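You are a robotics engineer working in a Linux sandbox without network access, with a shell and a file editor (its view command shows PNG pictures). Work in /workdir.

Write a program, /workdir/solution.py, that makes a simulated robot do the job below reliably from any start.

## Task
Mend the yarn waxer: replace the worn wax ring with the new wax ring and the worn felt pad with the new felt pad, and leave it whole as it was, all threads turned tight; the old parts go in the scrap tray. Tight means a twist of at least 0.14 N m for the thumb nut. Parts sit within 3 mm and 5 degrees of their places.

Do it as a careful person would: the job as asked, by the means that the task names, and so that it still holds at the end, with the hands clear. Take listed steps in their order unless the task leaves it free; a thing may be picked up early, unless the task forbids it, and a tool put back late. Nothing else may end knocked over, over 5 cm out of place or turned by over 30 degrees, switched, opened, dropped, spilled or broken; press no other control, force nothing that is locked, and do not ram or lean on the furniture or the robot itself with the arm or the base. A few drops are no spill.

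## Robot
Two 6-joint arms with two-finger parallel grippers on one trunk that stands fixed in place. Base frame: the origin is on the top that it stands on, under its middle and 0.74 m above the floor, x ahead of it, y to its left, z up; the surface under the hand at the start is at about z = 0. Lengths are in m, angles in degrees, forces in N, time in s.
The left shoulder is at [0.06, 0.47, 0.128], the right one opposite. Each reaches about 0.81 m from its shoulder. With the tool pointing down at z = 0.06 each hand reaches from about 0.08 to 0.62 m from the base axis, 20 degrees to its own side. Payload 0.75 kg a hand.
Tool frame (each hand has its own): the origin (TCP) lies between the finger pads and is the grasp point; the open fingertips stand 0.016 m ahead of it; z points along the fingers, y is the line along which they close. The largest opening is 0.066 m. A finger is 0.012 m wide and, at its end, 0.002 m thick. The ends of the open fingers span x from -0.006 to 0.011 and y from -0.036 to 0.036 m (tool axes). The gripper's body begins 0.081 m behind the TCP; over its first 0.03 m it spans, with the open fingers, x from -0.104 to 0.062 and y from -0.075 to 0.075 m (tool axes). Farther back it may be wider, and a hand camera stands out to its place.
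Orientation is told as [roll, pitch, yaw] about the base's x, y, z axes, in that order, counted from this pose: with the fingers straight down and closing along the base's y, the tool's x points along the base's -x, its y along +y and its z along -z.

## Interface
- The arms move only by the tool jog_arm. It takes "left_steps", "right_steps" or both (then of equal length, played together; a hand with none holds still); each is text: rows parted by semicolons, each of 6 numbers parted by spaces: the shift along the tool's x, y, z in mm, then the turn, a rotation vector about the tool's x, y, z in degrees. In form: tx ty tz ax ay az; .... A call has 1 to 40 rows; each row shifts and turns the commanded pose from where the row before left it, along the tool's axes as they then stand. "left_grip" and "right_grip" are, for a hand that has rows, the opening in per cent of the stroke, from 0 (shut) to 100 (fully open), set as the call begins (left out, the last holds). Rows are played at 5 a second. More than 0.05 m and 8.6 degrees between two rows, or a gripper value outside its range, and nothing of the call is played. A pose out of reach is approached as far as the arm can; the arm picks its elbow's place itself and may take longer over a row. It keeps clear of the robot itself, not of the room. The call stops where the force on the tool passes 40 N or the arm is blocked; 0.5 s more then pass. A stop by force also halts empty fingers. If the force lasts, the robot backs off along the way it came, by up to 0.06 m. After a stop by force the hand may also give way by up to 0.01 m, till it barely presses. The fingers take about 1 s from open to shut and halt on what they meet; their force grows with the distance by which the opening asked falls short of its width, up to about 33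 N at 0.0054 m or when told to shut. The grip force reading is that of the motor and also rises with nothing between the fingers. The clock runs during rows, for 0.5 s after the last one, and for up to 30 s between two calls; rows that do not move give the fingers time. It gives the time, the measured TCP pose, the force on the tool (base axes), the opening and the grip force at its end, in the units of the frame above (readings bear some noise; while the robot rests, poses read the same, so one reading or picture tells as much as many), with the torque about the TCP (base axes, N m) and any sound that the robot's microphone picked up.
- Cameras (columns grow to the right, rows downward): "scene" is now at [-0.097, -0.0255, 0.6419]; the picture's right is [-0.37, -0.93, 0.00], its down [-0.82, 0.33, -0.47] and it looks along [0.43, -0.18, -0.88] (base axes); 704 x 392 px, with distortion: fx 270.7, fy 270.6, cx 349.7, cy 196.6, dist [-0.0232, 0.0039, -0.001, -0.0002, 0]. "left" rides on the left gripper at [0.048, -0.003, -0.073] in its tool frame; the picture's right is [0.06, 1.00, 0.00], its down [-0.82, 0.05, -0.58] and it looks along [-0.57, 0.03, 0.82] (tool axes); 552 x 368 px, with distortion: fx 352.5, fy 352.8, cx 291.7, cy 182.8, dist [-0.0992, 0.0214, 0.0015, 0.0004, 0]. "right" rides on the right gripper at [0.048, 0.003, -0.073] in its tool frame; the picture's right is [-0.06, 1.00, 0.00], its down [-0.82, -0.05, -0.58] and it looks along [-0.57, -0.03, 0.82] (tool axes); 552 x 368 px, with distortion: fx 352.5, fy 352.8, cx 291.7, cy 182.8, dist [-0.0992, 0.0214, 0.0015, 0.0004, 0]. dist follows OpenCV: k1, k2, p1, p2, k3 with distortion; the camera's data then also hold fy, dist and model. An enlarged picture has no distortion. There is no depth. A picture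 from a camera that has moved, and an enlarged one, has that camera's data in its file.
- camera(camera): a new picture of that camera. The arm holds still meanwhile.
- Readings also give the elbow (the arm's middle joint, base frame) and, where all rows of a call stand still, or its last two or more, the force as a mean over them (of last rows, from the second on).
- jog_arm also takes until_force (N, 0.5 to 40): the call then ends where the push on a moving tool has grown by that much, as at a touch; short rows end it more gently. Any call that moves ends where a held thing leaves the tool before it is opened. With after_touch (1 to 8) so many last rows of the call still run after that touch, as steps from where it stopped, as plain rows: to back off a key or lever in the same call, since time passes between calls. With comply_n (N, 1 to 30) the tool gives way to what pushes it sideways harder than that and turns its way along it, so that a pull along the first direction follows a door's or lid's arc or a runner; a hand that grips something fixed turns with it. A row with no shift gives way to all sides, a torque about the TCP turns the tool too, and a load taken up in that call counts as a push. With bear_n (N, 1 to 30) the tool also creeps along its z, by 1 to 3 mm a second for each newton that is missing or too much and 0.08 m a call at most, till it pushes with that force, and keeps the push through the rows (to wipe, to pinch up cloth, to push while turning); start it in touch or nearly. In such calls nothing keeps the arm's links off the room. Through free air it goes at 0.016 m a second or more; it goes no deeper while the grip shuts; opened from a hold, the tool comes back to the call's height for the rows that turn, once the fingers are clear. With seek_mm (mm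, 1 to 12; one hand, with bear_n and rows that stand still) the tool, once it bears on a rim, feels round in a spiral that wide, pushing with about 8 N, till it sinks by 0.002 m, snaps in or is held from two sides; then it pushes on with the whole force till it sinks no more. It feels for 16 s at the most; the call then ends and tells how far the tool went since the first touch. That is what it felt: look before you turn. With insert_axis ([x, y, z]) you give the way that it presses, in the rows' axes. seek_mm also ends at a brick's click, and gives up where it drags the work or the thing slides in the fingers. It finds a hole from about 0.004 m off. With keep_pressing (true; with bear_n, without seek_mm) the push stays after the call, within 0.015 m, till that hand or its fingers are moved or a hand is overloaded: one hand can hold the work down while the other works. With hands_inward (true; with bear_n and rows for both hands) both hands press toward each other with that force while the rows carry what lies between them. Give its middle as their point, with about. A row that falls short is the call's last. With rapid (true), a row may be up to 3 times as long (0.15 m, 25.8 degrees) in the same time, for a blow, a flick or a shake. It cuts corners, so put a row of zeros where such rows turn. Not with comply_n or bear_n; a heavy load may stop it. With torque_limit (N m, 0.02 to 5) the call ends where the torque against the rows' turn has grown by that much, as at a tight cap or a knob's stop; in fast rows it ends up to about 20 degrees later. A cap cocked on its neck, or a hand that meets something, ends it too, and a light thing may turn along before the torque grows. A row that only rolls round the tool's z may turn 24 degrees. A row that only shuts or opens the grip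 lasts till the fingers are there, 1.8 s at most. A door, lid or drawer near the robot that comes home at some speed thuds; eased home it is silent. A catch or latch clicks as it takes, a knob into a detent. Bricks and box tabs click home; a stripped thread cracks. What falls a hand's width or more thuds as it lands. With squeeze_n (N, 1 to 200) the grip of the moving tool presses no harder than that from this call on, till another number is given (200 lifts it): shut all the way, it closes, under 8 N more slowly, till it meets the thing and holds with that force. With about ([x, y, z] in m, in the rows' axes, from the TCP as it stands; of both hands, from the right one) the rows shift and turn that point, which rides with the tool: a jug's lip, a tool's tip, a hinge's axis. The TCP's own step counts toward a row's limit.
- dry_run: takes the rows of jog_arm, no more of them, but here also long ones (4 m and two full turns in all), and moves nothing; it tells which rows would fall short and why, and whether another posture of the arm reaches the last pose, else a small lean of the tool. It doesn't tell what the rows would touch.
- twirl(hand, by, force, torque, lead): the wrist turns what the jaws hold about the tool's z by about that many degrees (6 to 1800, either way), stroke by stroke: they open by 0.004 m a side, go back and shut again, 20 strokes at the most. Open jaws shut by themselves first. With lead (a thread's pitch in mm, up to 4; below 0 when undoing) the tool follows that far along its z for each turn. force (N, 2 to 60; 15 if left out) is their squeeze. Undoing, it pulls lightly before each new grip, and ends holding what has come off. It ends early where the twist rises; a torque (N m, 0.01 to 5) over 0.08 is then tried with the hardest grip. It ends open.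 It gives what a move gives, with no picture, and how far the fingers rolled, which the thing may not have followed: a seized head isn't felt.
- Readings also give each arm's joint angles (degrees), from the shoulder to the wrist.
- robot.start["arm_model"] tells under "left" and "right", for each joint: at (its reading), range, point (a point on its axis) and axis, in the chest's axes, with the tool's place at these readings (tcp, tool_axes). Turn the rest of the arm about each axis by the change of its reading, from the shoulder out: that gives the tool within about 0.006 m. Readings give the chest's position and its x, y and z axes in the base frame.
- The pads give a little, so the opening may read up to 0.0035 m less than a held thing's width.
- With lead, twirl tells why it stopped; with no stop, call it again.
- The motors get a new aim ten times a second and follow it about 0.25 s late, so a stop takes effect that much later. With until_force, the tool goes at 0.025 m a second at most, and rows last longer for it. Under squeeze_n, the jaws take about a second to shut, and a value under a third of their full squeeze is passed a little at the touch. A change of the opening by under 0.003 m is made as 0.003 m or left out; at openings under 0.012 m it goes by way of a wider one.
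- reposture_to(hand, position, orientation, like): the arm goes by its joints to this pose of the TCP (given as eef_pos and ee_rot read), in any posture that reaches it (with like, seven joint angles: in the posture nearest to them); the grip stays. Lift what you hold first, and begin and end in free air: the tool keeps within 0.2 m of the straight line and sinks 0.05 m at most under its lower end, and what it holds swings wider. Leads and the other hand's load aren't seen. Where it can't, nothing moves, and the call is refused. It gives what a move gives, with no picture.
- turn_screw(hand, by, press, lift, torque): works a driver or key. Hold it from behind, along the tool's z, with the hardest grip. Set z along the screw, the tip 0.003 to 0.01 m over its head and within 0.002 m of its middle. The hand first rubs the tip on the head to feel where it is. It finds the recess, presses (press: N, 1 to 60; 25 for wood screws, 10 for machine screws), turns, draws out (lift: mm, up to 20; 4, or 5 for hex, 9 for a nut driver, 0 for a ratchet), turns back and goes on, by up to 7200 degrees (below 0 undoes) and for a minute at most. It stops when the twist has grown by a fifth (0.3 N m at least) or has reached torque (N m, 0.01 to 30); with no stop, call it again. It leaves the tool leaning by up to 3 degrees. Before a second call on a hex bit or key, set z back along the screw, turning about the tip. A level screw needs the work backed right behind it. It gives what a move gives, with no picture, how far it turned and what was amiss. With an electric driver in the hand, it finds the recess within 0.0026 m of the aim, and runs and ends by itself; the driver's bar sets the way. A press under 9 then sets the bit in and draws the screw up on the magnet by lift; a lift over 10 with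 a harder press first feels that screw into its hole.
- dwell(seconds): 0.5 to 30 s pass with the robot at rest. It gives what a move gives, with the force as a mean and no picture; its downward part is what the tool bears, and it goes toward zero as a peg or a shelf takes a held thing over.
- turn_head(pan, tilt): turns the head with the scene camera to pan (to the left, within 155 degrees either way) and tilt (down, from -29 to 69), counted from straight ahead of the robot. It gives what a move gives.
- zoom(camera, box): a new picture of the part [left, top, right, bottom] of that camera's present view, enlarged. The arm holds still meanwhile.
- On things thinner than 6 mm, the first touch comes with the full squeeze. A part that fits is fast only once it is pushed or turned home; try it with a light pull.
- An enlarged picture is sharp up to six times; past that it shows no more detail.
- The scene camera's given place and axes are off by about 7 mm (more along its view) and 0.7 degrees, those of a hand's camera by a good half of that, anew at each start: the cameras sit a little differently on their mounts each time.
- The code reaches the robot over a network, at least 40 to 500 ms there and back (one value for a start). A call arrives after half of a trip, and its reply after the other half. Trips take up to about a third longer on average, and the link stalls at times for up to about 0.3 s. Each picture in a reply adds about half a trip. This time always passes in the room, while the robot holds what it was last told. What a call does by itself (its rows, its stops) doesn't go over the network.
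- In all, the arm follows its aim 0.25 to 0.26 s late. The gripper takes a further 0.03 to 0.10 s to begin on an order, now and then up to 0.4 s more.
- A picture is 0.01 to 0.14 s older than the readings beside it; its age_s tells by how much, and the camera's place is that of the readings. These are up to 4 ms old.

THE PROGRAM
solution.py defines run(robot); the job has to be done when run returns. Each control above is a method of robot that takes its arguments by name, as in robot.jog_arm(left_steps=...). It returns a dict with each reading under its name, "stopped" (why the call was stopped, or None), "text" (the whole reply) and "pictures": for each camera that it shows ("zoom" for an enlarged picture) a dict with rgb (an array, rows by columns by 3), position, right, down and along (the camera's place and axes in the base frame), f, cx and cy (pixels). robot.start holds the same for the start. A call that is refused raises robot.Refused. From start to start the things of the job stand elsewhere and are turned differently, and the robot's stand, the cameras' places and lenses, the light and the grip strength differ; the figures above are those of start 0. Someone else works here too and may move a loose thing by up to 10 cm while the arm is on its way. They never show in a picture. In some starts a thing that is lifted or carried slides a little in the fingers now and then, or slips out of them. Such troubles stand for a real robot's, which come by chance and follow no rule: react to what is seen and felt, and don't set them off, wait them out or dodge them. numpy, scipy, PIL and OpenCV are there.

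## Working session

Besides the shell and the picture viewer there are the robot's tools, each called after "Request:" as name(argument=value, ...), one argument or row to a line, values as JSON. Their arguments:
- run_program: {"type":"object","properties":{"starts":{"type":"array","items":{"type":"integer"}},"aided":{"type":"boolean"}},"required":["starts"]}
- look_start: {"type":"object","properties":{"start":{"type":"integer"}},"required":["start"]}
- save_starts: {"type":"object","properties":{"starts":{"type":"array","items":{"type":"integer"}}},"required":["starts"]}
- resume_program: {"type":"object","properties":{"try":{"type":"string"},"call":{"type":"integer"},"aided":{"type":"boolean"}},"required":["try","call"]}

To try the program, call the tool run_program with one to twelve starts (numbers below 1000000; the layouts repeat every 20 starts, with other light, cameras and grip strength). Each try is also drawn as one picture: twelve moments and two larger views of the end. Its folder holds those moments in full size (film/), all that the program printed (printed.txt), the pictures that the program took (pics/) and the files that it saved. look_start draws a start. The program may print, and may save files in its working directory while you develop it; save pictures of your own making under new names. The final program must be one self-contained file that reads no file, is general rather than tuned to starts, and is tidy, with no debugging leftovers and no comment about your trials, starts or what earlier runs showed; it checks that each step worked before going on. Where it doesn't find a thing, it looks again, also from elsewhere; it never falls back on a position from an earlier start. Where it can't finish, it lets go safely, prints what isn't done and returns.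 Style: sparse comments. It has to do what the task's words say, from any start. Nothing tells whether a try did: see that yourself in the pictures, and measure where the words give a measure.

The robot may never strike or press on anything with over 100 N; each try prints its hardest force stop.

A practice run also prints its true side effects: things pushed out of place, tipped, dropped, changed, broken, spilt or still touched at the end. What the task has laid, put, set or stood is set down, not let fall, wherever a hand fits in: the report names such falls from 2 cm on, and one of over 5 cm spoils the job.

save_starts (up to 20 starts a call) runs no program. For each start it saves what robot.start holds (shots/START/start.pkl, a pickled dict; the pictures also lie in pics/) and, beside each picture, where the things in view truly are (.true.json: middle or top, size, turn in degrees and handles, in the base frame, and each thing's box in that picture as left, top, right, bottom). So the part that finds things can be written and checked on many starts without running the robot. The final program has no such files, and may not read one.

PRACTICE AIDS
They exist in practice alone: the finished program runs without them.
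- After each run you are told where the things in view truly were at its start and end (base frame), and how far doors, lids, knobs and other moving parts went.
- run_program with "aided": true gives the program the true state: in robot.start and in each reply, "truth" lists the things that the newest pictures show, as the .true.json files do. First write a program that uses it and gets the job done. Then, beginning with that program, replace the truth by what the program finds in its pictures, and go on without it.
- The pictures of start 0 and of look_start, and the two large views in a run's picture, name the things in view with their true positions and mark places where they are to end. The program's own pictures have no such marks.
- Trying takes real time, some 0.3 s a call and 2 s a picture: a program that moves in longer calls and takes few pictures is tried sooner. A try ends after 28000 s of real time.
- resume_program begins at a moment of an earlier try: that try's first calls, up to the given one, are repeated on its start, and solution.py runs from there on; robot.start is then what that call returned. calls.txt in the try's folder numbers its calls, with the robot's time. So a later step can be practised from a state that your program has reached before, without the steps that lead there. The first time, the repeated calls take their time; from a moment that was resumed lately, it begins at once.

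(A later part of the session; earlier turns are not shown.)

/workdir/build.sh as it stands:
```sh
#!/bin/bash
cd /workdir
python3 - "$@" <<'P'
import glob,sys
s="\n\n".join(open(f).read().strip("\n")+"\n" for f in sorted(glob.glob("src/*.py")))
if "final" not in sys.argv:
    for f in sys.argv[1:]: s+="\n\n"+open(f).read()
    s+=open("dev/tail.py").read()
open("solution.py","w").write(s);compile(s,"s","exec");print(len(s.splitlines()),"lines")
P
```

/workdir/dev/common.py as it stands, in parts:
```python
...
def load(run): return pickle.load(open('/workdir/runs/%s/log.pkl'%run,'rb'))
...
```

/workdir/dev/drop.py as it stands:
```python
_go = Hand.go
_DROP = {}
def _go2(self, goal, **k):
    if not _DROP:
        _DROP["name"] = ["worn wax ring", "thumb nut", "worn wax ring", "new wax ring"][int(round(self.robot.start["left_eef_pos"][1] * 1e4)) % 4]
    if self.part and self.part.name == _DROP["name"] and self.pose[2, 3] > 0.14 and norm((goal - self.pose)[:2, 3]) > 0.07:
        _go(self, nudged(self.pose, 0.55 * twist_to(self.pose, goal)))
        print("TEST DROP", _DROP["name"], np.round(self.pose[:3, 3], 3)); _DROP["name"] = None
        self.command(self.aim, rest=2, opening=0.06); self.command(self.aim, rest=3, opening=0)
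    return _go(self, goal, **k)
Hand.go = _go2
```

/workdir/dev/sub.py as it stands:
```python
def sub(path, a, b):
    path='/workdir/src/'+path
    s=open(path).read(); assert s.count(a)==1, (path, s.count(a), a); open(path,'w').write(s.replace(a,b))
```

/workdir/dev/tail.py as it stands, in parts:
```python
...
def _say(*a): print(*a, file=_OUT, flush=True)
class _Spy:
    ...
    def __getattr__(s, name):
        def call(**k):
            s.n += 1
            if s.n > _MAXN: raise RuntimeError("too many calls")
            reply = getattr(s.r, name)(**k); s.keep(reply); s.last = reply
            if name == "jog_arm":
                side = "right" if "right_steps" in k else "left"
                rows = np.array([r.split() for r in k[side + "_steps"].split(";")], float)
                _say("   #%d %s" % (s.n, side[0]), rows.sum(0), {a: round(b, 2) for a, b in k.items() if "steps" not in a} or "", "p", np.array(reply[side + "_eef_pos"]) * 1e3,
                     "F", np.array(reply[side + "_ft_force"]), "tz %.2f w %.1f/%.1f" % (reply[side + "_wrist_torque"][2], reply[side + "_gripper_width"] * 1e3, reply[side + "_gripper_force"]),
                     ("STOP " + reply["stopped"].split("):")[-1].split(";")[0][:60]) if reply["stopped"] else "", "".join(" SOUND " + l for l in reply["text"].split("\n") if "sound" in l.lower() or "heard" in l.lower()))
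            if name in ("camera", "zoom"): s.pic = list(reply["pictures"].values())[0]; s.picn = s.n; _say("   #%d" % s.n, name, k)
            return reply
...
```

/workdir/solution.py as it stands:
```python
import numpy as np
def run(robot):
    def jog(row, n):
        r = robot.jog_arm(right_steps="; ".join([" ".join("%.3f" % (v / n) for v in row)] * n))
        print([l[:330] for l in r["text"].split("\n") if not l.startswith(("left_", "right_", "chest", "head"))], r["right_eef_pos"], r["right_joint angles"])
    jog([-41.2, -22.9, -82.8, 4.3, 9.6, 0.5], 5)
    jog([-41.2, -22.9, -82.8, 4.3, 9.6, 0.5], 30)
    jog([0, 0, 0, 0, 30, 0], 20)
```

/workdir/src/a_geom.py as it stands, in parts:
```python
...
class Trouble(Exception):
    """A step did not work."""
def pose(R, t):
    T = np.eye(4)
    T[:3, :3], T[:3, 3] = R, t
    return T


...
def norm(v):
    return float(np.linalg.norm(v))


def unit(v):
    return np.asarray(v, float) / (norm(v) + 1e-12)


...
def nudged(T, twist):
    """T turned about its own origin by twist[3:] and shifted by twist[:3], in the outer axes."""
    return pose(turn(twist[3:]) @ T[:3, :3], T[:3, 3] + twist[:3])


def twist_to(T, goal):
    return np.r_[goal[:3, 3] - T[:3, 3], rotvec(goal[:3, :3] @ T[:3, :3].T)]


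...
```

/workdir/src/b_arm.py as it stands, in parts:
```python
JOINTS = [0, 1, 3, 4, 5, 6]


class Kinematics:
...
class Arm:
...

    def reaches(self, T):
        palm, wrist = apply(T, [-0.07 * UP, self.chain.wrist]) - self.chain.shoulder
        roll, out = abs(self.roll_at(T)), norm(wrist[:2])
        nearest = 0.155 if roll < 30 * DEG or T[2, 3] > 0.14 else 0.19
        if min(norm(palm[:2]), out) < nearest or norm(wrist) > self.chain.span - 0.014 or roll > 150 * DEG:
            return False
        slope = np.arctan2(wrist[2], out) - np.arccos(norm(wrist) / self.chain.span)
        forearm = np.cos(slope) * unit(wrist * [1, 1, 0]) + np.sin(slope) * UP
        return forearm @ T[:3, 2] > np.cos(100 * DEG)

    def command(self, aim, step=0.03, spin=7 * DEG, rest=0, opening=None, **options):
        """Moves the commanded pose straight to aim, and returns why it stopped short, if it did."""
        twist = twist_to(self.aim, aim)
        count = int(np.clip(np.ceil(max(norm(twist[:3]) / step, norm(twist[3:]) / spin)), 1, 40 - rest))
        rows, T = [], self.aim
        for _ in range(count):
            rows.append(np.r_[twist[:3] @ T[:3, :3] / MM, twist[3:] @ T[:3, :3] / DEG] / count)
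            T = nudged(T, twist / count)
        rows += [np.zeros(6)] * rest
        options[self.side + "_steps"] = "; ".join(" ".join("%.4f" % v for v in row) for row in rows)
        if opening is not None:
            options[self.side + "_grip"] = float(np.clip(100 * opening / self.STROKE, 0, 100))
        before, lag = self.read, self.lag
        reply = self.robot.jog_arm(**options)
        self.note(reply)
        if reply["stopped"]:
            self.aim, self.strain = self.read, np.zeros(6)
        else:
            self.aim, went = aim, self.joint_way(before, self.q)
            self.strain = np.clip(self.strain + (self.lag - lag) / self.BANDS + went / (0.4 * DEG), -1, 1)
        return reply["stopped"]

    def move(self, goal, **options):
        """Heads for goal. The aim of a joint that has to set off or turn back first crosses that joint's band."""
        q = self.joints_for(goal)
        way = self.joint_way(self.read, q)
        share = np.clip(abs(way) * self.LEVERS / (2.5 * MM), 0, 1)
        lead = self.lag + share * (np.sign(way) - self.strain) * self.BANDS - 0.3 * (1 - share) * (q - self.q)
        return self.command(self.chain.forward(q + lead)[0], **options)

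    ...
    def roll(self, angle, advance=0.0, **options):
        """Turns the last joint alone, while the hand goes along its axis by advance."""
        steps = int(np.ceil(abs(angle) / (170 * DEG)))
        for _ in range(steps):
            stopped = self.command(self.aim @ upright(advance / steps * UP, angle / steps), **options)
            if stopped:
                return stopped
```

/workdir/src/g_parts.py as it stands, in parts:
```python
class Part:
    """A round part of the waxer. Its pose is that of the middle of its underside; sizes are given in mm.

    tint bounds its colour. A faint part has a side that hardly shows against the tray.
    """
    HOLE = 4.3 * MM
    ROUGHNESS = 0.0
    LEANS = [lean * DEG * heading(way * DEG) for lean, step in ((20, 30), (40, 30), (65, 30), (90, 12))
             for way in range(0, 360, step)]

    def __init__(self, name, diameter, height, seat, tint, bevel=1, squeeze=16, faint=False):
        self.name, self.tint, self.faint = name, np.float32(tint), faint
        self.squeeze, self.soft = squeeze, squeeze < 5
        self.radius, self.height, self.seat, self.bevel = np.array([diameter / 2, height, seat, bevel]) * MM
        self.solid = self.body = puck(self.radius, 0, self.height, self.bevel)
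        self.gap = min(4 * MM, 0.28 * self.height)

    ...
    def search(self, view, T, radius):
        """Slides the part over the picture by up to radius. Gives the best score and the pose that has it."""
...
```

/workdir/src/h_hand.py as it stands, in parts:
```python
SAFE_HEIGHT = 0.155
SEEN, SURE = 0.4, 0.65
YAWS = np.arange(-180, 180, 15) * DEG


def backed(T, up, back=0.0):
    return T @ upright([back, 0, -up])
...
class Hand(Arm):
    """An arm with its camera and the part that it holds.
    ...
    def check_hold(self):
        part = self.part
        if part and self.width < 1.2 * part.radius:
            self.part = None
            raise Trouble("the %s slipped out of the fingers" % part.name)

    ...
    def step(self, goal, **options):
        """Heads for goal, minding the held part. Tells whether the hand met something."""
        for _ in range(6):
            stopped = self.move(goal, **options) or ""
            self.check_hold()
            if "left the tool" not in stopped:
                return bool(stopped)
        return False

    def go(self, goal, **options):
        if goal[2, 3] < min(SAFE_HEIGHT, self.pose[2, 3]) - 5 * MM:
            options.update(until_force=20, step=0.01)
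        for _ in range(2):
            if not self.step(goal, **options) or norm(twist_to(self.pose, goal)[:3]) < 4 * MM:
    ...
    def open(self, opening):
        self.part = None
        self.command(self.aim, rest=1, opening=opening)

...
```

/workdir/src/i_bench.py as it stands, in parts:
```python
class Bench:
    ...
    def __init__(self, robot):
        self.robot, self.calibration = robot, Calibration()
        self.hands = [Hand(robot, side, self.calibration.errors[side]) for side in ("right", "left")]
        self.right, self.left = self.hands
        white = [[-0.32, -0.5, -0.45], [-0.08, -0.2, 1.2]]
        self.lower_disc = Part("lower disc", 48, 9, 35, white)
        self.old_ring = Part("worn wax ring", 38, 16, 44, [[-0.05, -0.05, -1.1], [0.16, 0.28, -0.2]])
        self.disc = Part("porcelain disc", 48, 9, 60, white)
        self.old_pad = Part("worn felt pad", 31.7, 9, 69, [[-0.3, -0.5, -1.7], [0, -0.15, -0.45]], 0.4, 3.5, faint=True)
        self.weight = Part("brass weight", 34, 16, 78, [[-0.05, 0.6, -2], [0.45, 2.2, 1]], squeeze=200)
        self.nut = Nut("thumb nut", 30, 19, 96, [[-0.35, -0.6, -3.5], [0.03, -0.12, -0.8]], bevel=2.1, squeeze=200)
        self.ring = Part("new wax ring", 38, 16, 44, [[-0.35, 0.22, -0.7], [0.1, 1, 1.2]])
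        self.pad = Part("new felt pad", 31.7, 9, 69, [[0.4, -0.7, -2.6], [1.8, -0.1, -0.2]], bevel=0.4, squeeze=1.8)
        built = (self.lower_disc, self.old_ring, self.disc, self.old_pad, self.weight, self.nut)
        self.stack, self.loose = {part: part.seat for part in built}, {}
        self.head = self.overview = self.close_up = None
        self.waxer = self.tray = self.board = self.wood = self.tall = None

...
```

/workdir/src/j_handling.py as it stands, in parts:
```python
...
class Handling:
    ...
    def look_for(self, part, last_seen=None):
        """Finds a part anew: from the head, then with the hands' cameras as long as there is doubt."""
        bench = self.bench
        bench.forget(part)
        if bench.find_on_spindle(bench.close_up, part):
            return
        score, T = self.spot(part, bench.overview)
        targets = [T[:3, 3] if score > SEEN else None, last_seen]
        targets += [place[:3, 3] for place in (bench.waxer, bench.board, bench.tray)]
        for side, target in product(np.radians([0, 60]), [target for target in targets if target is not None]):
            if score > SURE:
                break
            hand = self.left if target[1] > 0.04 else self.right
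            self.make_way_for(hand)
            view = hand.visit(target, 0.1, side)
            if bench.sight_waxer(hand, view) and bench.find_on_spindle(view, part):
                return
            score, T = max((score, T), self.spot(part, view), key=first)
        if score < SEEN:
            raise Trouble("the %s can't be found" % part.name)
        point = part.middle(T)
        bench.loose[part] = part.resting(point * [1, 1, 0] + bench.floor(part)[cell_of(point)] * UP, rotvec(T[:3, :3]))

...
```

```bash
cd /workdir && python3 - <<'P'
exec(open('/workdir/dev/sub.py').read())
sub('b_arm.py','''JOINTS = [0, 1, 3, 4, 5, 6]
''','''JOINTS = [0, 1, 3, 4, 5, 6]
FELL_SHORT = "out of reach"
''')
sub('b_arm.py','''    def reaches(self, T):
''','''    def reaches(self, T):
        """Tells whether the hand can be at T with the wrist bent, since a straight wrist winds up and locks."""
''')
sub('b_arm.py','''        forearm = np.cos(slope) * unit(wrist * [1, 1, 0]) + np.sin(slope) * UP
        return forearm @ T[:3, 2] > np.cos(100 * DEG)
''','''        forearm, under = (np.cos(a) * unit(wrist * [1, 1, 0]) + np.sin(a) * UP for a in (slope, slope - 90 * DEG))
        return forearm @ T[:3, 2] > np.cos(100 * DEG) and under @ T[:3, 2] > np.sin(18 * DEG)
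''')
sub('b_arm.py','''        if reply["stopped"]:
            self.aim,''','''        stopped = reply["stopped"] or (FELL_SHORT if FELL_SHORT in reply["text"] else "")
        if stopped:
            self.aim,''')
sub('b_arm.py','''        return reply["stopped"]
''','''        return stopped
''')
sub('h_hand.py','''            stopped = self.move(goal, **options) or ""
            self.check_hold()
            if "left the tool" not in stopped:
                return bool(stopped)
        return False
''','''            stopped = self.move(goal, **options)
            self.check_hold()
            if stopped == FELL_SHORT:
                options.update(step=0.003, spin=2 * DEG)
            elif "left the tool" not in stopped:
                return bool(stopped)
        if norm(twist_to(self.pose, goal)[:3]) > 5 * MM:
            raise Trouble("the %s arm doesn't follow" % self.side)
        return False
''')
s=open('dev/tail.py').read()
s=s.replace('''            if name in ("camera", "zoom"):''','''            if "out of reach" in reply["text"]: _say("SHORT", s.n, [l for l in reply["text"].split("\\n") if "out of reach" in l][0][-110:])
            if name in ("camera", "zoom"):''')
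open('dev/tail.py','w').write(s)
import pickle,glob,numpy as np
for f in sorted(glob.glob('runs/04[3-9]*/cmds.pkl')):
    C=pickle.load(open(f,'rb'))
    big=[(c[0],round(float(np.degrees(abs(c[4]-c[5])[:5].max())))) for c in C if not c[7] and np.degrees(abs(c[4]-c[5])[:5].max())>6]
    low=min(np.degrees(c[5][4]) if abs(c[5][3])<1.6 else -np.degrees(abs(c[5][4])) for c in C)
    if big or low<30: print(f.split('/')[1],len(big),big[:4],'min wrist bend %.0f'%low)
P
./build.sh >/dev/null; awk '/TROUBLE the worn wax ring slipped/{f=1} f' runs/049_start82/log.txt | grep -B3 "TROUBLE the worn wax ring isn" | grep -E 'identify|measure|TROUBLE' | sed -E 's/ +/ /g; s/moved \[[^]]*\]//' | cut -c1-120; grep -B3 "TROUBLE the worn wax ring isn" runs/049_start76/log.txt | sed -E 's/ +/ /g; s/moved \[[^]]*\]//' | cut -c1-120;  Z=2.2 G=1 python3 dev/v6.py 4 260 049_start79:225,231,234,247 >/dev/null
```

```text
043_start20 0 [] min wrist bend 17
043_start22 1 [(284, 10)] min wrist bend 47
043_start23 1 [(335, 15)] min wrist bend 42
045_start33 2 [(335, 7), (377, 15)] min wrist bend 43
045_start41 1 [(270, 8)] min wrist bend 49
046_start133 4 [(490, 9), (491, 9), (492, 10), (493, 6)] min wrist bend 3
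048_start74 0 [] min wrist bend 29
049_start80 77 [(407, 11), (409, 76), (411, 32), (412, 11)] min wrist bend -94
049_start81 2 [(241, 6), (242, 8)] min wrist bend 5
 find[230] measure worn wax ring 1 score 0.37 at [ 252.6 -216.9 -0.5]  tilt 0 -true [ 4.7 -2.9 -0.5]
TROUBLE the worn wax ring isn't where it was (after #230)
 find[246] measure worn wax ring 1 score 0.40 at [ 252.4 -216.6 -0.7]  tilt 0 -true [ 4.3 -2.6 -0.7]
TROUBLE the worn wax ring isn't where it was (after #246)
 find[262] measure worn wax ring 1 score 0.35 at [ 252.2 -216.8 -0.4]  tilt 0 -true [ 4.2 -2.9 -0.4]
TROUBLE the worn wax ring isn't where it was (after #262)
 miss [-0.2 -0.4 -0.6] lag [0.16, 0.15, -0.43, 0.09, -0.75] s [-1. 1. -1. -0.6 -1. ]
 #231 camera {'camera': 'right'}
 find[231] measure worn wax ring 1 score 0.40 at [ 153.8 -283.4 0.6]  tilt 1 -true [8.6 0.7 0.6]
TROUBLE the worn wax ring isn't where it was (after #231)
```

View /workdir/pics/m.png

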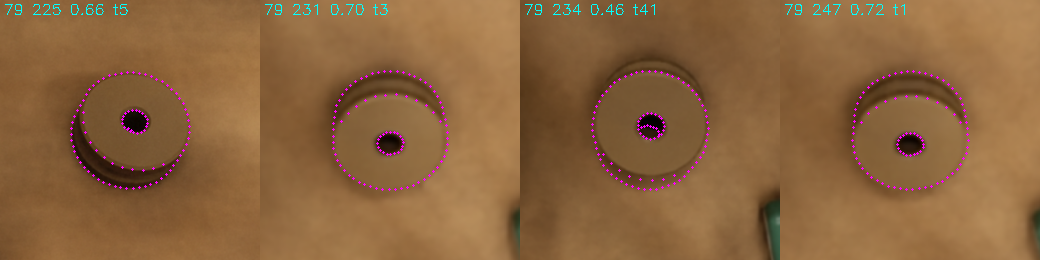

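```bash
cd /workdir && python3 - <<'P'
import re,glob
out=[]
for f in sorted(glob.glob('runs/04[2-9]*/log.txt')):
    L=open(f).read().split('\n')
    for i,l in enumerate(L):
        if l.startswith('TROUBLE') and "where it was" in l and 'waxer' not in l:
            s=[re.search(r'score (\S+)',x).group(1) for x in L[i-2:i] if 'score' in x]
            out.append((l.split('the ')[1].split(' isn')[0],'/'.join(s)))
import collections
d=collections.defaultdict(list)
for n,s in out: d[n].append(s)
for n in d: print(n,' '.join(d[n]))
P
```

```text
worn felt pad 0.06/0.18
porcelain disc 0.21
thumb nut -0.02/-0.03 -0.02/-0.01 0.00/0.05 -0.02/-0.02
new felt pad 0.38 0.39 -0.02 0.02/0.09 -0.00 -0.00 -0.00 -0.00
brass weight -0.00/-0.01 -0.02/-0.01 -0.02/0.00
new wax ring -0.01/0.04 -0.00 0.04/0.12 -0.01/-0.00
worn wax ring 0.40 0.39/0.46 0.31 0.38/0.39 0.39/0.35 0.38/0.40 0.04/0.22 0.37 0.40 0.35
```

```bash
cd /workdir && python3 - <<'P'
exec(open('/workdir/dev/sub.py').read())
sub('h_hand.py','''SEEN, SURE = 0.4, 0.65
''','')
sub('g_parts.py','''class Part:
''','''SEEN, SURE = 0.4, 0.65


class Part:
''')
sub('g_parts.py','''    tint bounds its colour. A faint part has a side that hardly shows against the tray.
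''','''    tint bounds its colour. A faint part has a side that hardly shows against the tray. A score of seen confirms
    that the part is still in its place, and is lower for one that has the colour of the table.
''')
sub('g_parts.py','''squeeze=16, faint=False):
        self.name, self.tint, self.faint = name, np.float32(tint), faint''','''squeeze=16, faint=False, seen=SEEN):
        self.name, self.tint, self.faint, self.seen = name, np.float32(tint), faint, seen''')
sub('i_bench.py','''[0.16, 0.28, -0.2]])''','''[0.16, 0.28, -0.2]], seen=0.27)''')
sub('j_handling.py','''        if score < SEEN:
            self.misses''','''        if score < part.seen:
            self.misses''')
sub('j_handling.py','''            if score < SEEN:
                raise Trouble("the %s isn't where''','''            if score < part.seen:
                raise Trouble("the %s isn't where''')
P
awk 'length>120' src/*.py; ./build.sh dev/drop.py
```

```text
1828 lines
```

Request:
run_program(
  starts=[79,80,83,84,85,86,87,88],
  aided=true,
)

```text
start 79: the program ran to its end; ended at 953 s after 611 calls; force stops 0; side effects: none; picture: runs/052_start79/film.png
truly, at the start (base frame, m): yarn waxer middle [0.191, -0.03, 0.054], turned -108.0 degrees; porcelain disc middle [0.191, -0.03, 0.039], turned -108.0 degrees; wax ring middle [0.361, 0.245, 0.02], turned 115.0 degrees; porcelain disc middle [0.191, -0.03, 0.064], turned -108.0 degrees; felt pad middle [0.259, 0.236, 0.017], turned -105.0 degrees; brass weight middle [0.191, -0.03, 0.086], turned -108.0 degrees; thumb nut middle [0.191, -0.03, 0.105], turned -108.0 degrees; worn felt pad middle [0.191, -0.03, 0.073], turned -108.0 degrees; scrap tray top [0.334, -0.295, 0.004], turned -97.0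 degrees; waxer parts board middle [0.294, 0.239, 0.006], turned -88.0 degrees; leaflet middle [0.541, -0.104, 0.133], turned -88.0 degrees; scrap tray middle [0.334, -0.295, 0.011], turned -97.0 degrees
truly, at the end (base frame, m): yarn waxer middle [0.19, -0.033, 0.054], turned -108.0 degrees; porcelain disc middle [0.19, -0.033, 0.039], turned -108.0 degrees; wax ring middle [0.19, -0.033, 0.052], turned 144.0 degrees; porcelain disc middle [0.19, -0.033, 0.064], turned -109.0 degrees; felt pad middle [0.19, -0.033, 0.073], turned 0.0 degrees; brass weight middle [0.19, -0.033, 0.086], turned -107.0 degrees; thumb nut middle [0.19, -0.033, 0.105], turned 62.0 degrees; worn wax ring middle [0.313, -0.321, 0.012], turned 179.0 degrees; worn felt pad middle [0.332, -0.274, 0.009], turned -121.0 degrees; scrap tray top [0.334, -0.295, 0.004], turned -97.0 degrees; scrap tray middle [0.334, -0.295, 0.011], turned -97.0 degrees; waxer parts board middle [0.294, 0.239, 0.006], turned -88.0 degrees
TEST DROP worn wax ring [ 0.2 -0.2  0.2]
Trouble: the worn wax ring slipped out of the fingers
Trouble: the worn wax ring isn't where it was
Trouble: the new felt pad slipped out of the fingers

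start 80: the program ran to its end; ended at 950 s after 542 calls; force stops 0; side effects: none; picture: runs/052_start80/film.png
truly, at the start (base frame, m): yarn waxer middle [0.233, -0.053, 0.054], turned -66.0 degrees; porcelain disc middle [0.233, -0.053, 0.039], turned -66.0 degrees; wax ring middle [0.263, 0.159, 0.02], turned 143.0 degrees; porcelain disc middle [0.233, -0.053, 0.064], turned -66.0 degrees; felt pad middle [0.18, 0.205, 0.017], turned -45.0 degrees; brass weight middle [0.233, -0.053, 0.086], turned -66.0 degrees; thumb nut middle [0.233, -0.053, 0.105], turned -66.0 degrees; worn felt pad middle [0.233, -0.053, 0.073], turned -66.0 degrees; scrap tray top [0.344, -0.312, 0.004], turned -83.0 degrees; waxer parts board middle [0.288, 0.201, 0.006], turned -84.0 degrees; scrap tray middle [0.344, -0.312, 0.011], turned -83.0 degrees; leaflet middle [0.552, -0.024, 0.133], turned -87.0 degrees
truly, at the end (base frame, m): yarn waxer middle [0.231, -0.057, 0.054], turned -67.0 degrees; porcelain disc middle [0.23, -0.057, 0.039], turned -67.0 degrees; porcelain disc middle [0.231, -0.057, 0.064], turned -68.0 degrees; felt pad middle [0.23, -0.057, 0.073], turned -53.0 degrees; brass weight middle [0.23, -0.057, 0.086], turned -68.0 degrees; thumb nut middle [0.231, -0.057, 0.105], turned 13.0 degrees; worn wax ring middle [0.358, -0.337, 0.012], turned -149.0 degrees; worn felt pad middle [0.334, -0.294, 0.009], turned -88.0 degrees; scrap tray top [0.344, -0.312, 0.004], turned -82.0 degrees; scrap tray middle [0.344, -0.312, 0.011], turned -82.0 degrees; waxer parts board middle [0.288, 0.201, 0.006], turned -84.0 degrees
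TEST DROP thumb nut [ 0.2 -0.1  0.2]
Trouble: the thumb nut slipped out of the fingers

start 83: the program ran to its end; ended at 877 s after 549 calls; force stops 0; side effects: none; picture: runs/052_start83/film.png
truly, at the start (base frame, m): yarn waxer middle [0.219, -0.12, 0.054], turned -106.0 degrees; porcelain disc middle [0.219, -0.12, 0.039], turned -106.0 degrees; wax ring middle [0.17, 0.129, 0.02], turned 136.0 degrees; porcelain disc middle [0.219, -0.12, 0.064], turned -106.0 degrees; felt pad middle [0.262, 0.141, 0.017], turned 138.0 degrees; brass weight middle [0.219, -0.12, 0.086], turned -106.0 degrees; thumb nut middle [0.219, -0.12, 0.105], turned -106.0 degrees; scrap tray top [0.218, -0.345, 0.004], turned -83.0 degrees; leaflet middle [0.431, -0.123, 0.133], turned -90.0 degrees; scrap tray middle [0.218, -0.345, 0.011], turned -83.0 degrees
truly, at the end (base frame, m): yarn waxer middle [0.219, -0.122, 0.054], turned -106.0 degrees; porcelain disc middle [0.218, -0.122, 0.039], turned -106.0 degrees; wax ring middle [0.219, -0.123, 0.052], turned 67.0 degrees; porcelain disc middle [0.219, -0.123, 0.064], turned -103.0 degrees; felt pad middle [0.219, -0.122, 0.073], turned 40.0 degrees; brass weight middle [0.219, -0.123, 0.086], turned -161.0 degrees; thumb nut middle [0.219, -0.122, 0.105], turned -140.0 degrees; worn wax ring middle [0.203, -0.373, 0.012], turned -138.0 degrees; worn felt pad middle [0.213, -0.322, 0.009], turned -106.0 degrees; scrap tray top [0.218, -0.345, 0.004], turned -83.0 degrees; scrap tray middle [0.218, -0.345, 0.011], turned -83.0 degrees; leaflet middle [0.431, -0.123, 0.133], turned -90.0 degrees; waxer parts board middle [0.198, 0.15, 0.006], turned -89.0 degrees
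TEST DROP thumb nut [ 0.1 -0.1  0.2]
Trouble: the thumb nut slipped out of the fingers
Trouble: the brass weight isn't where it was

start 84: the program ran to its end; ended at 965 s after 611 calls; force stops 0; side effects: none; picture: runs/052_start84/film.png
truly, at the start (base frame, m): yarn waxer middle [0.247, -0.046, 0.054], turned -107.0 degrees; porcelain disc middle [0.247, -0.046, 0.039], turned -107.0 degrees; wax ring middle [0.167, 0.246, 0.02], turned 174.0 degrees; porcelain disc middle [0.247, -0.046, 0.064], turned -107.0 degrees; felt pad middle [0.215, 0.211, 0.017], turned -118.0 degrees; brass weight middle [0.247, -0.046, 0.086], turned -107.0 degrees; thumb nut middle [0.247, -0.046, 0.105], turned -107.0 degrees; worn felt pad middle [0.247, -0.046, 0.073], turned -107.0 degrees; scrap tray top [0.246, -0.34, 0.004], turned -95.0 degrees; leaflet middle [0.478, -0.033, 0.133], turned -92.0 degrees; waxer parts board middle [0.231, 0.206, 0.006], turned -96.0 degrees; scrap tray middle [0.246, -0.34, 0.011], turned -95.0 degrees
truly, at the end (base frame, m): yarn waxer middle [0.246, -0.046, 0.054], turned -107.0 degrees; porcelain disc middle [0.247, -0.046, 0.039], turned -106.0 degrees; porcelain disc middle [0.247, -0.046, 0.064], turned -61.0 degrees; felt pad middle [0.246, -0.046, 0.073], turned -135.0 degrees; brass weight middle [0.246, -0.046, 0.086], turned -104.0 degrees; thumb nut middle [0.246, -0.046, 0.105], turned -17.0 degrees; worn wax ring middle [0.243, -0.36, 0.012], turned 103.0 degrees; worn felt pad middle [0.243, -0.322, 0.009], turned -128.0 degrees; scrap tray top [0.246, -0.344, 0.004], turned -95.0 degrees; scrap tray middle [0.246, -0.344, 0.011], turned -95.0 degrees; waxer parts board middle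 [0.231, 0.206, 0.006], turned -96.0 degrees
TEST DROP worn wax ring [ 0.2 -0.2  0.2]
Trouble: the worn wax ring slipped out of the fingers

start 85: the program ran to its end; ended at 887 s after 561 calls; force stops 0; side effects: none; picture: runs/052_start85/film.png
truly, at the start (base frame, m): yarn waxer middle [0.26, 0.006, 0.054], turned -71.0 degrees; porcelain disc middle [0.26, 0.006, 0.039], turned -71.0 degrees; wax ring middle [0.246, 0.226, 0.02], turned -114.0 degrees; porcelain disc middle [0.26, 0.006, 0.064], turned -71.0 degrees; felt pad middle [0.417, 0.214, 0.017], turned -16.0 degrees; brass weight middle [0.26, 0.006, 0.086], turned -71.0 degrees; thumb nut middle [0.26, 0.006, 0.105], turned -71.0 degrees; worn felt pad middle [0.26, 0.006, 0.073], turned -71.0 degrees; scrap tray top [0.331, -0.267, 0.004], turned -87.0 degrees; waxer parts board middle [0.346, 0.273, 0.006], turned -87.0 degrees; scrap tray middle [0.331, -0.267, 0.011], turned -87.0 degrees; leaflet middle [0.606, -0.034, 0.133], turned -88.0 degrees
truly, at the end (base frame, m): yarn waxer middle [0.26, 0.006, 0.054], turned -71.0 degrees; porcelain disc middle [0.26, 0.005, 0.039], turned -72.0 degrees; porcelain disc middle [0.26, 0.006, 0.064], turned -67.0 degrees; felt pad middle [0.26, 0.006, 0.073], turned -61.0 degrees; brass weight middle [0.26, 0.005, 0.086], turned -74.0 degrees; thumb nut middle [0.26, 0.006, 0.105], turned 28.0 degrees; worn wax ring middle [0.312, -0.294, 0.012], turned -173.0 degrees; worn felt pad middle [0.324, -0.243, 0.009], turned -75.0 degrees; scrap tray top [0.331, -0.266, 0.004], turned -87.0 degrees; scrap tray middle [0.331, -0.266, 0.011], turned -87.0 degrees; waxer parts board middle [0.346, 0.273, 0.006], turned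 -87.0 degrees
TEST DROP worn wax ring [ 0.2 -0.2  0.2]
Trouble: the worn wax ring slipped out of the fingers

start 86: the program ran to its end; ended at 908 s after 545 calls; force stops 0; side effects: none; picture: runs/052_start86/film.png
truly, at the start (base frame, m): yarn waxer middle [0.14, -0.02, 0.054], turned -77.0 degrees; porcelain disc middle [0.14, -0.02, 0.039], turned -77.0 degrees; wax ring middle [0.188, 0.223, 0.02], turned -39.0 degrees; porcelain disc middle [0.14, -0.02, 0.064], turned -77.0 degrees; felt pad middle [0.289, 0.212, 0.017], turned 121.0 degrees; brass weight middle [0.14, -0.02, 0.086], turned -77.0 degrees; thumb nut middle [0.14, -0.02, 0.105], turned -77.0 degrees; scrap tray top [0.209, -0.273, 0.004], turned -108.0 degrees; leaflet middle [0.497, -0.079, 0.133], turned -84.0 degrees; waxer parts board middle [0.217, 0.26, 0.006], turned -73.0 degrees; scrap tray middle [0.209, -0.273, 0.011], turned -108.0 degrees
truly, at the end (base frame, m): yarn waxer middle [0.139, -0.023, 0.054], turned -77.0 degrees; porcelain disc middle [0.139, -0.023, 0.039], turned -77.0 degrees; porcelain disc middle [0.139, -0.023, 0.064], turned -78.0 degrees; felt pad middle [0.139, -0.023, 0.073], turned 27.0 degrees; brass weight middle [0.139, -0.023, 0.086], turned -86.0 degrees; thumb nut middle [0.139, -0.023, 0.105], turned -116.0 degrees; worn wax ring middle [0.214, -0.301, 0.012], turned 20.0 degrees; worn felt pad middle [0.217, -0.253, 0.009], turned -96.0 degrees; scrap tray top [0.214, -0.271, 0.004], turned -108.0 degrees; scrap tray middle [0.214, -0.271, 0.011], turned -108.0 degrees; waxer parts board middle [0.217, 0.26, 0.006], turned -73.0 degrees; leaflet middle [0.497, -0.079, 0.133], turned -84.0 degrees
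TEST DROP worn wax ring [ 0.1 -0.2  0.2]
Trouble: the worn wax ring slipped out of the fingers
Trouble: the new felt pad slipped out of the fingers

start 87: the program ran to its end; ended at 915 s after 566 calls; force stops 0; side effects: none; picture: runs/052_start87/film.png
truly, at the start (base frame, m): yarn waxer middle [0.206, -0.152, 0.054], turned -141.0 degrees; porcelain disc middle [0.206, -0.152, 0.039], turned -141.0 degrees; wax ring middle [0.146, 0.056, 0.02], turned -46.0 degrees; porcelain disc middle [0.206, -0.152, 0.064], turned -141.0 degrees; felt pad middle [0.212, 0.154, 0.017], turned -108.0 degrees; brass weight middle [0.206, -0.152, 0.086], turned -141.0 degrees; thumb nut middle [0.206, -0.152, 0.105], turned -141.0 degrees; worn wax ring middle [0.206, -0.152, 0.052], turned -141.0 degrees; worn felt pad middle [0.206, -0.152, 0.073], turned -141.0 degrees; scrap tray top [0.236, -0.427, 0.004], turned -93.0 degrees; scrap tray middle [0.236, -0.427, 0.011], turned -93.0 degrees; leaflet middle [0.494, -0.116, 0.133], turned -95.0 degrees
truly, at the end (base frame, m): yarn waxer middle [0.204, -0.154, 0.054], turned -140.0 degrees; porcelain disc middle [0.204, -0.154, 0.039], turned -140.0 degrees; wax ring middle [0.205, -0.154, 0.052], turned -64.0 degrees; porcelain disc middle [0.205, -0.154, 0.064], turned -139.0 degrees; felt pad middle [0.204, -0.154, 0.073], turned -51.0 degrees; brass weight middle [0.204, -0.154, 0.086], turned -151.0 degrees; thumb nut middle [0.204, -0.154, 0.105], turned -83.0 degrees; worn wax ring middle [0.232, -0.453, 0.012], turned -150.0 degrees; worn felt pad middle [0.233, -0.407, 0.009], turned -156.0 degrees; scrap tray top [0.236, -0.428, 0.004], turned -93.0 degrees; scrap tray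 middle [0.236, -0.428, 0.011], turned -93.0 degrees; leaflet middle [0.494, -0.116, 0.133], turned -95.0 degrees; waxer parts board middle [0.242, 0.123, 0.006], turned -94.0 degrees
TEST DROP worn wax ring [ 0.2 -0.2  0.2]
Trouble: the worn wax ring slipped out of the fingers
Trouble: the thumb nut isn't where it was

start 88: the program ran to its end; ended at 1004 s after 569 calls; force stops 0; side effects: none; picture: runs/052_start88/film.png
truly, at the start (base frame, m): yarn waxer middle [0.235, -0.049, 0.054], turned -72.0 degrees; porcelain disc middle [0.235, -0.049, 0.039], turned -72.0 degrees; wax ring middle [0.322, 0.202, 0.02], turned 91.0 degrees; porcelain disc middle [0.235, -0.049, 0.064], turned -72.0 degrees; felt pad middle [0.376, 0.202, 0.017], turned -30.0 degrees; brass weight middle [0.235, -0.049, 0.086], turned -72.0 degrees; thumb nut middle [0.235, -0.049, 0.105], turned -72.0 degrees; scrap tray top [0.361, -0.349, 0.004], turned -95.0 degrees; waxer parts board middle [0.337, 0.203, 0.006], turned -91.0 degrees; scrap tray middle [0.361, -0.349, 0.011], turned -95.0 degrees; leaflet middle [0.588, -0.028, 0.133], turned -88.0 degrees
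truly, at the end (base frame, m): yarn waxer middle [0.235, -0.049, 0.054], turned -72.0 degrees; porcelain disc middle [0.235, -0.049, 0.039], turned -72.0 degrees; porcelain disc middle [0.235, -0.049, 0.064], turned -68.0 degrees; felt pad middle [0.235, -0.05, 0.073], turned -32.0 degrees; brass weight middle [0.235, -0.049, 0.086], turned -89.0 degrees; thumb nut middle [0.235, -0.049, 0.105], turned -98.0 degrees; worn wax ring middle [0.363, -0.325, 0.012], turned -78.0 degrees; worn felt pad middle [0.353, -0.378, 0.009], turned -111.0 degrees; scrap tray top [0.361, -0.35, 0.004], turned -95.0 degrees; scrap tray middle [0.361, -0.35, 0.011], turned -95.0 degrees; waxer parts board middle [0.337, 0.203, 0.006], turned -91.0 degrees
TEST DROP thumb nut [ 0.3 -0.1  0.2]
Trouble: the thumb nut slipped out of the fingers
Trouble: the brass weight isn't where it was
```

```bash
cd /workdir; grep -c SHORT runs/052*/log.txt | tr '\n' ' '; grep -B3 "TROUBLE the worn wax ring isn" runs/052_start79/log.txt | grep find | sed -E 's/ +/ /g; s/moved \[[^]]*\]//' | cut -c1-120; cat > dev/drop2.py <<'P'
_go = Hand.go
_DROP = {}
def _go2(self, goal, **k):
    if not _DROP:
        rng = np.random.default_rng(int(abs(self.robot.start["left_eef_pos"][1]) * 1e4) + int(self.robot.start["pictures"]["scene"]["rgb"].sum()))
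        _DROP.update(rng=rng, n=0, at=set(rng.choice(np.arange(1, 18), 2, replace=False)))
    if self.part and self.pose[2, 3] > 0.14 and norm((goal - self.pose)[:2, 3]) > 0.05:
        _DROP["n"] += 1
        if _DROP["n"] in _DROP["at"]:
            _go(self, nudged(self.pose, _DROP["rng"].uniform(0.05, 1) * twist_to(self.pose, goal)))
            print("TEST DROP", self.part.name, (self.pose[:2, 3] * 1e3).round())
            self.command(self.aim, rest=2, opening=0.06); self.command(self.aim, rest=3, opening=0)
    return _go(self, goal, **k)
Hand.go = _go2
P
./build.sh dev/drop2.py
```

```text
runs/052_start79/log.txt:0 runs/052_start80/log.txt:0 runs/052_start83/log.txt:0 runs/052_start84/log.txt:0 runs/052_start85/log.txt:0 runs/052_start86/log.txt:0 runs/052_start87/log.txt:0 runs/052_start88/log.txt:0  find[236] measure worn wax ring 1 score -0.00 at [ 219.6 -229. -0.5]  tilt 1 -true [ 90.4 -30. -0.5]
1831 lines
```

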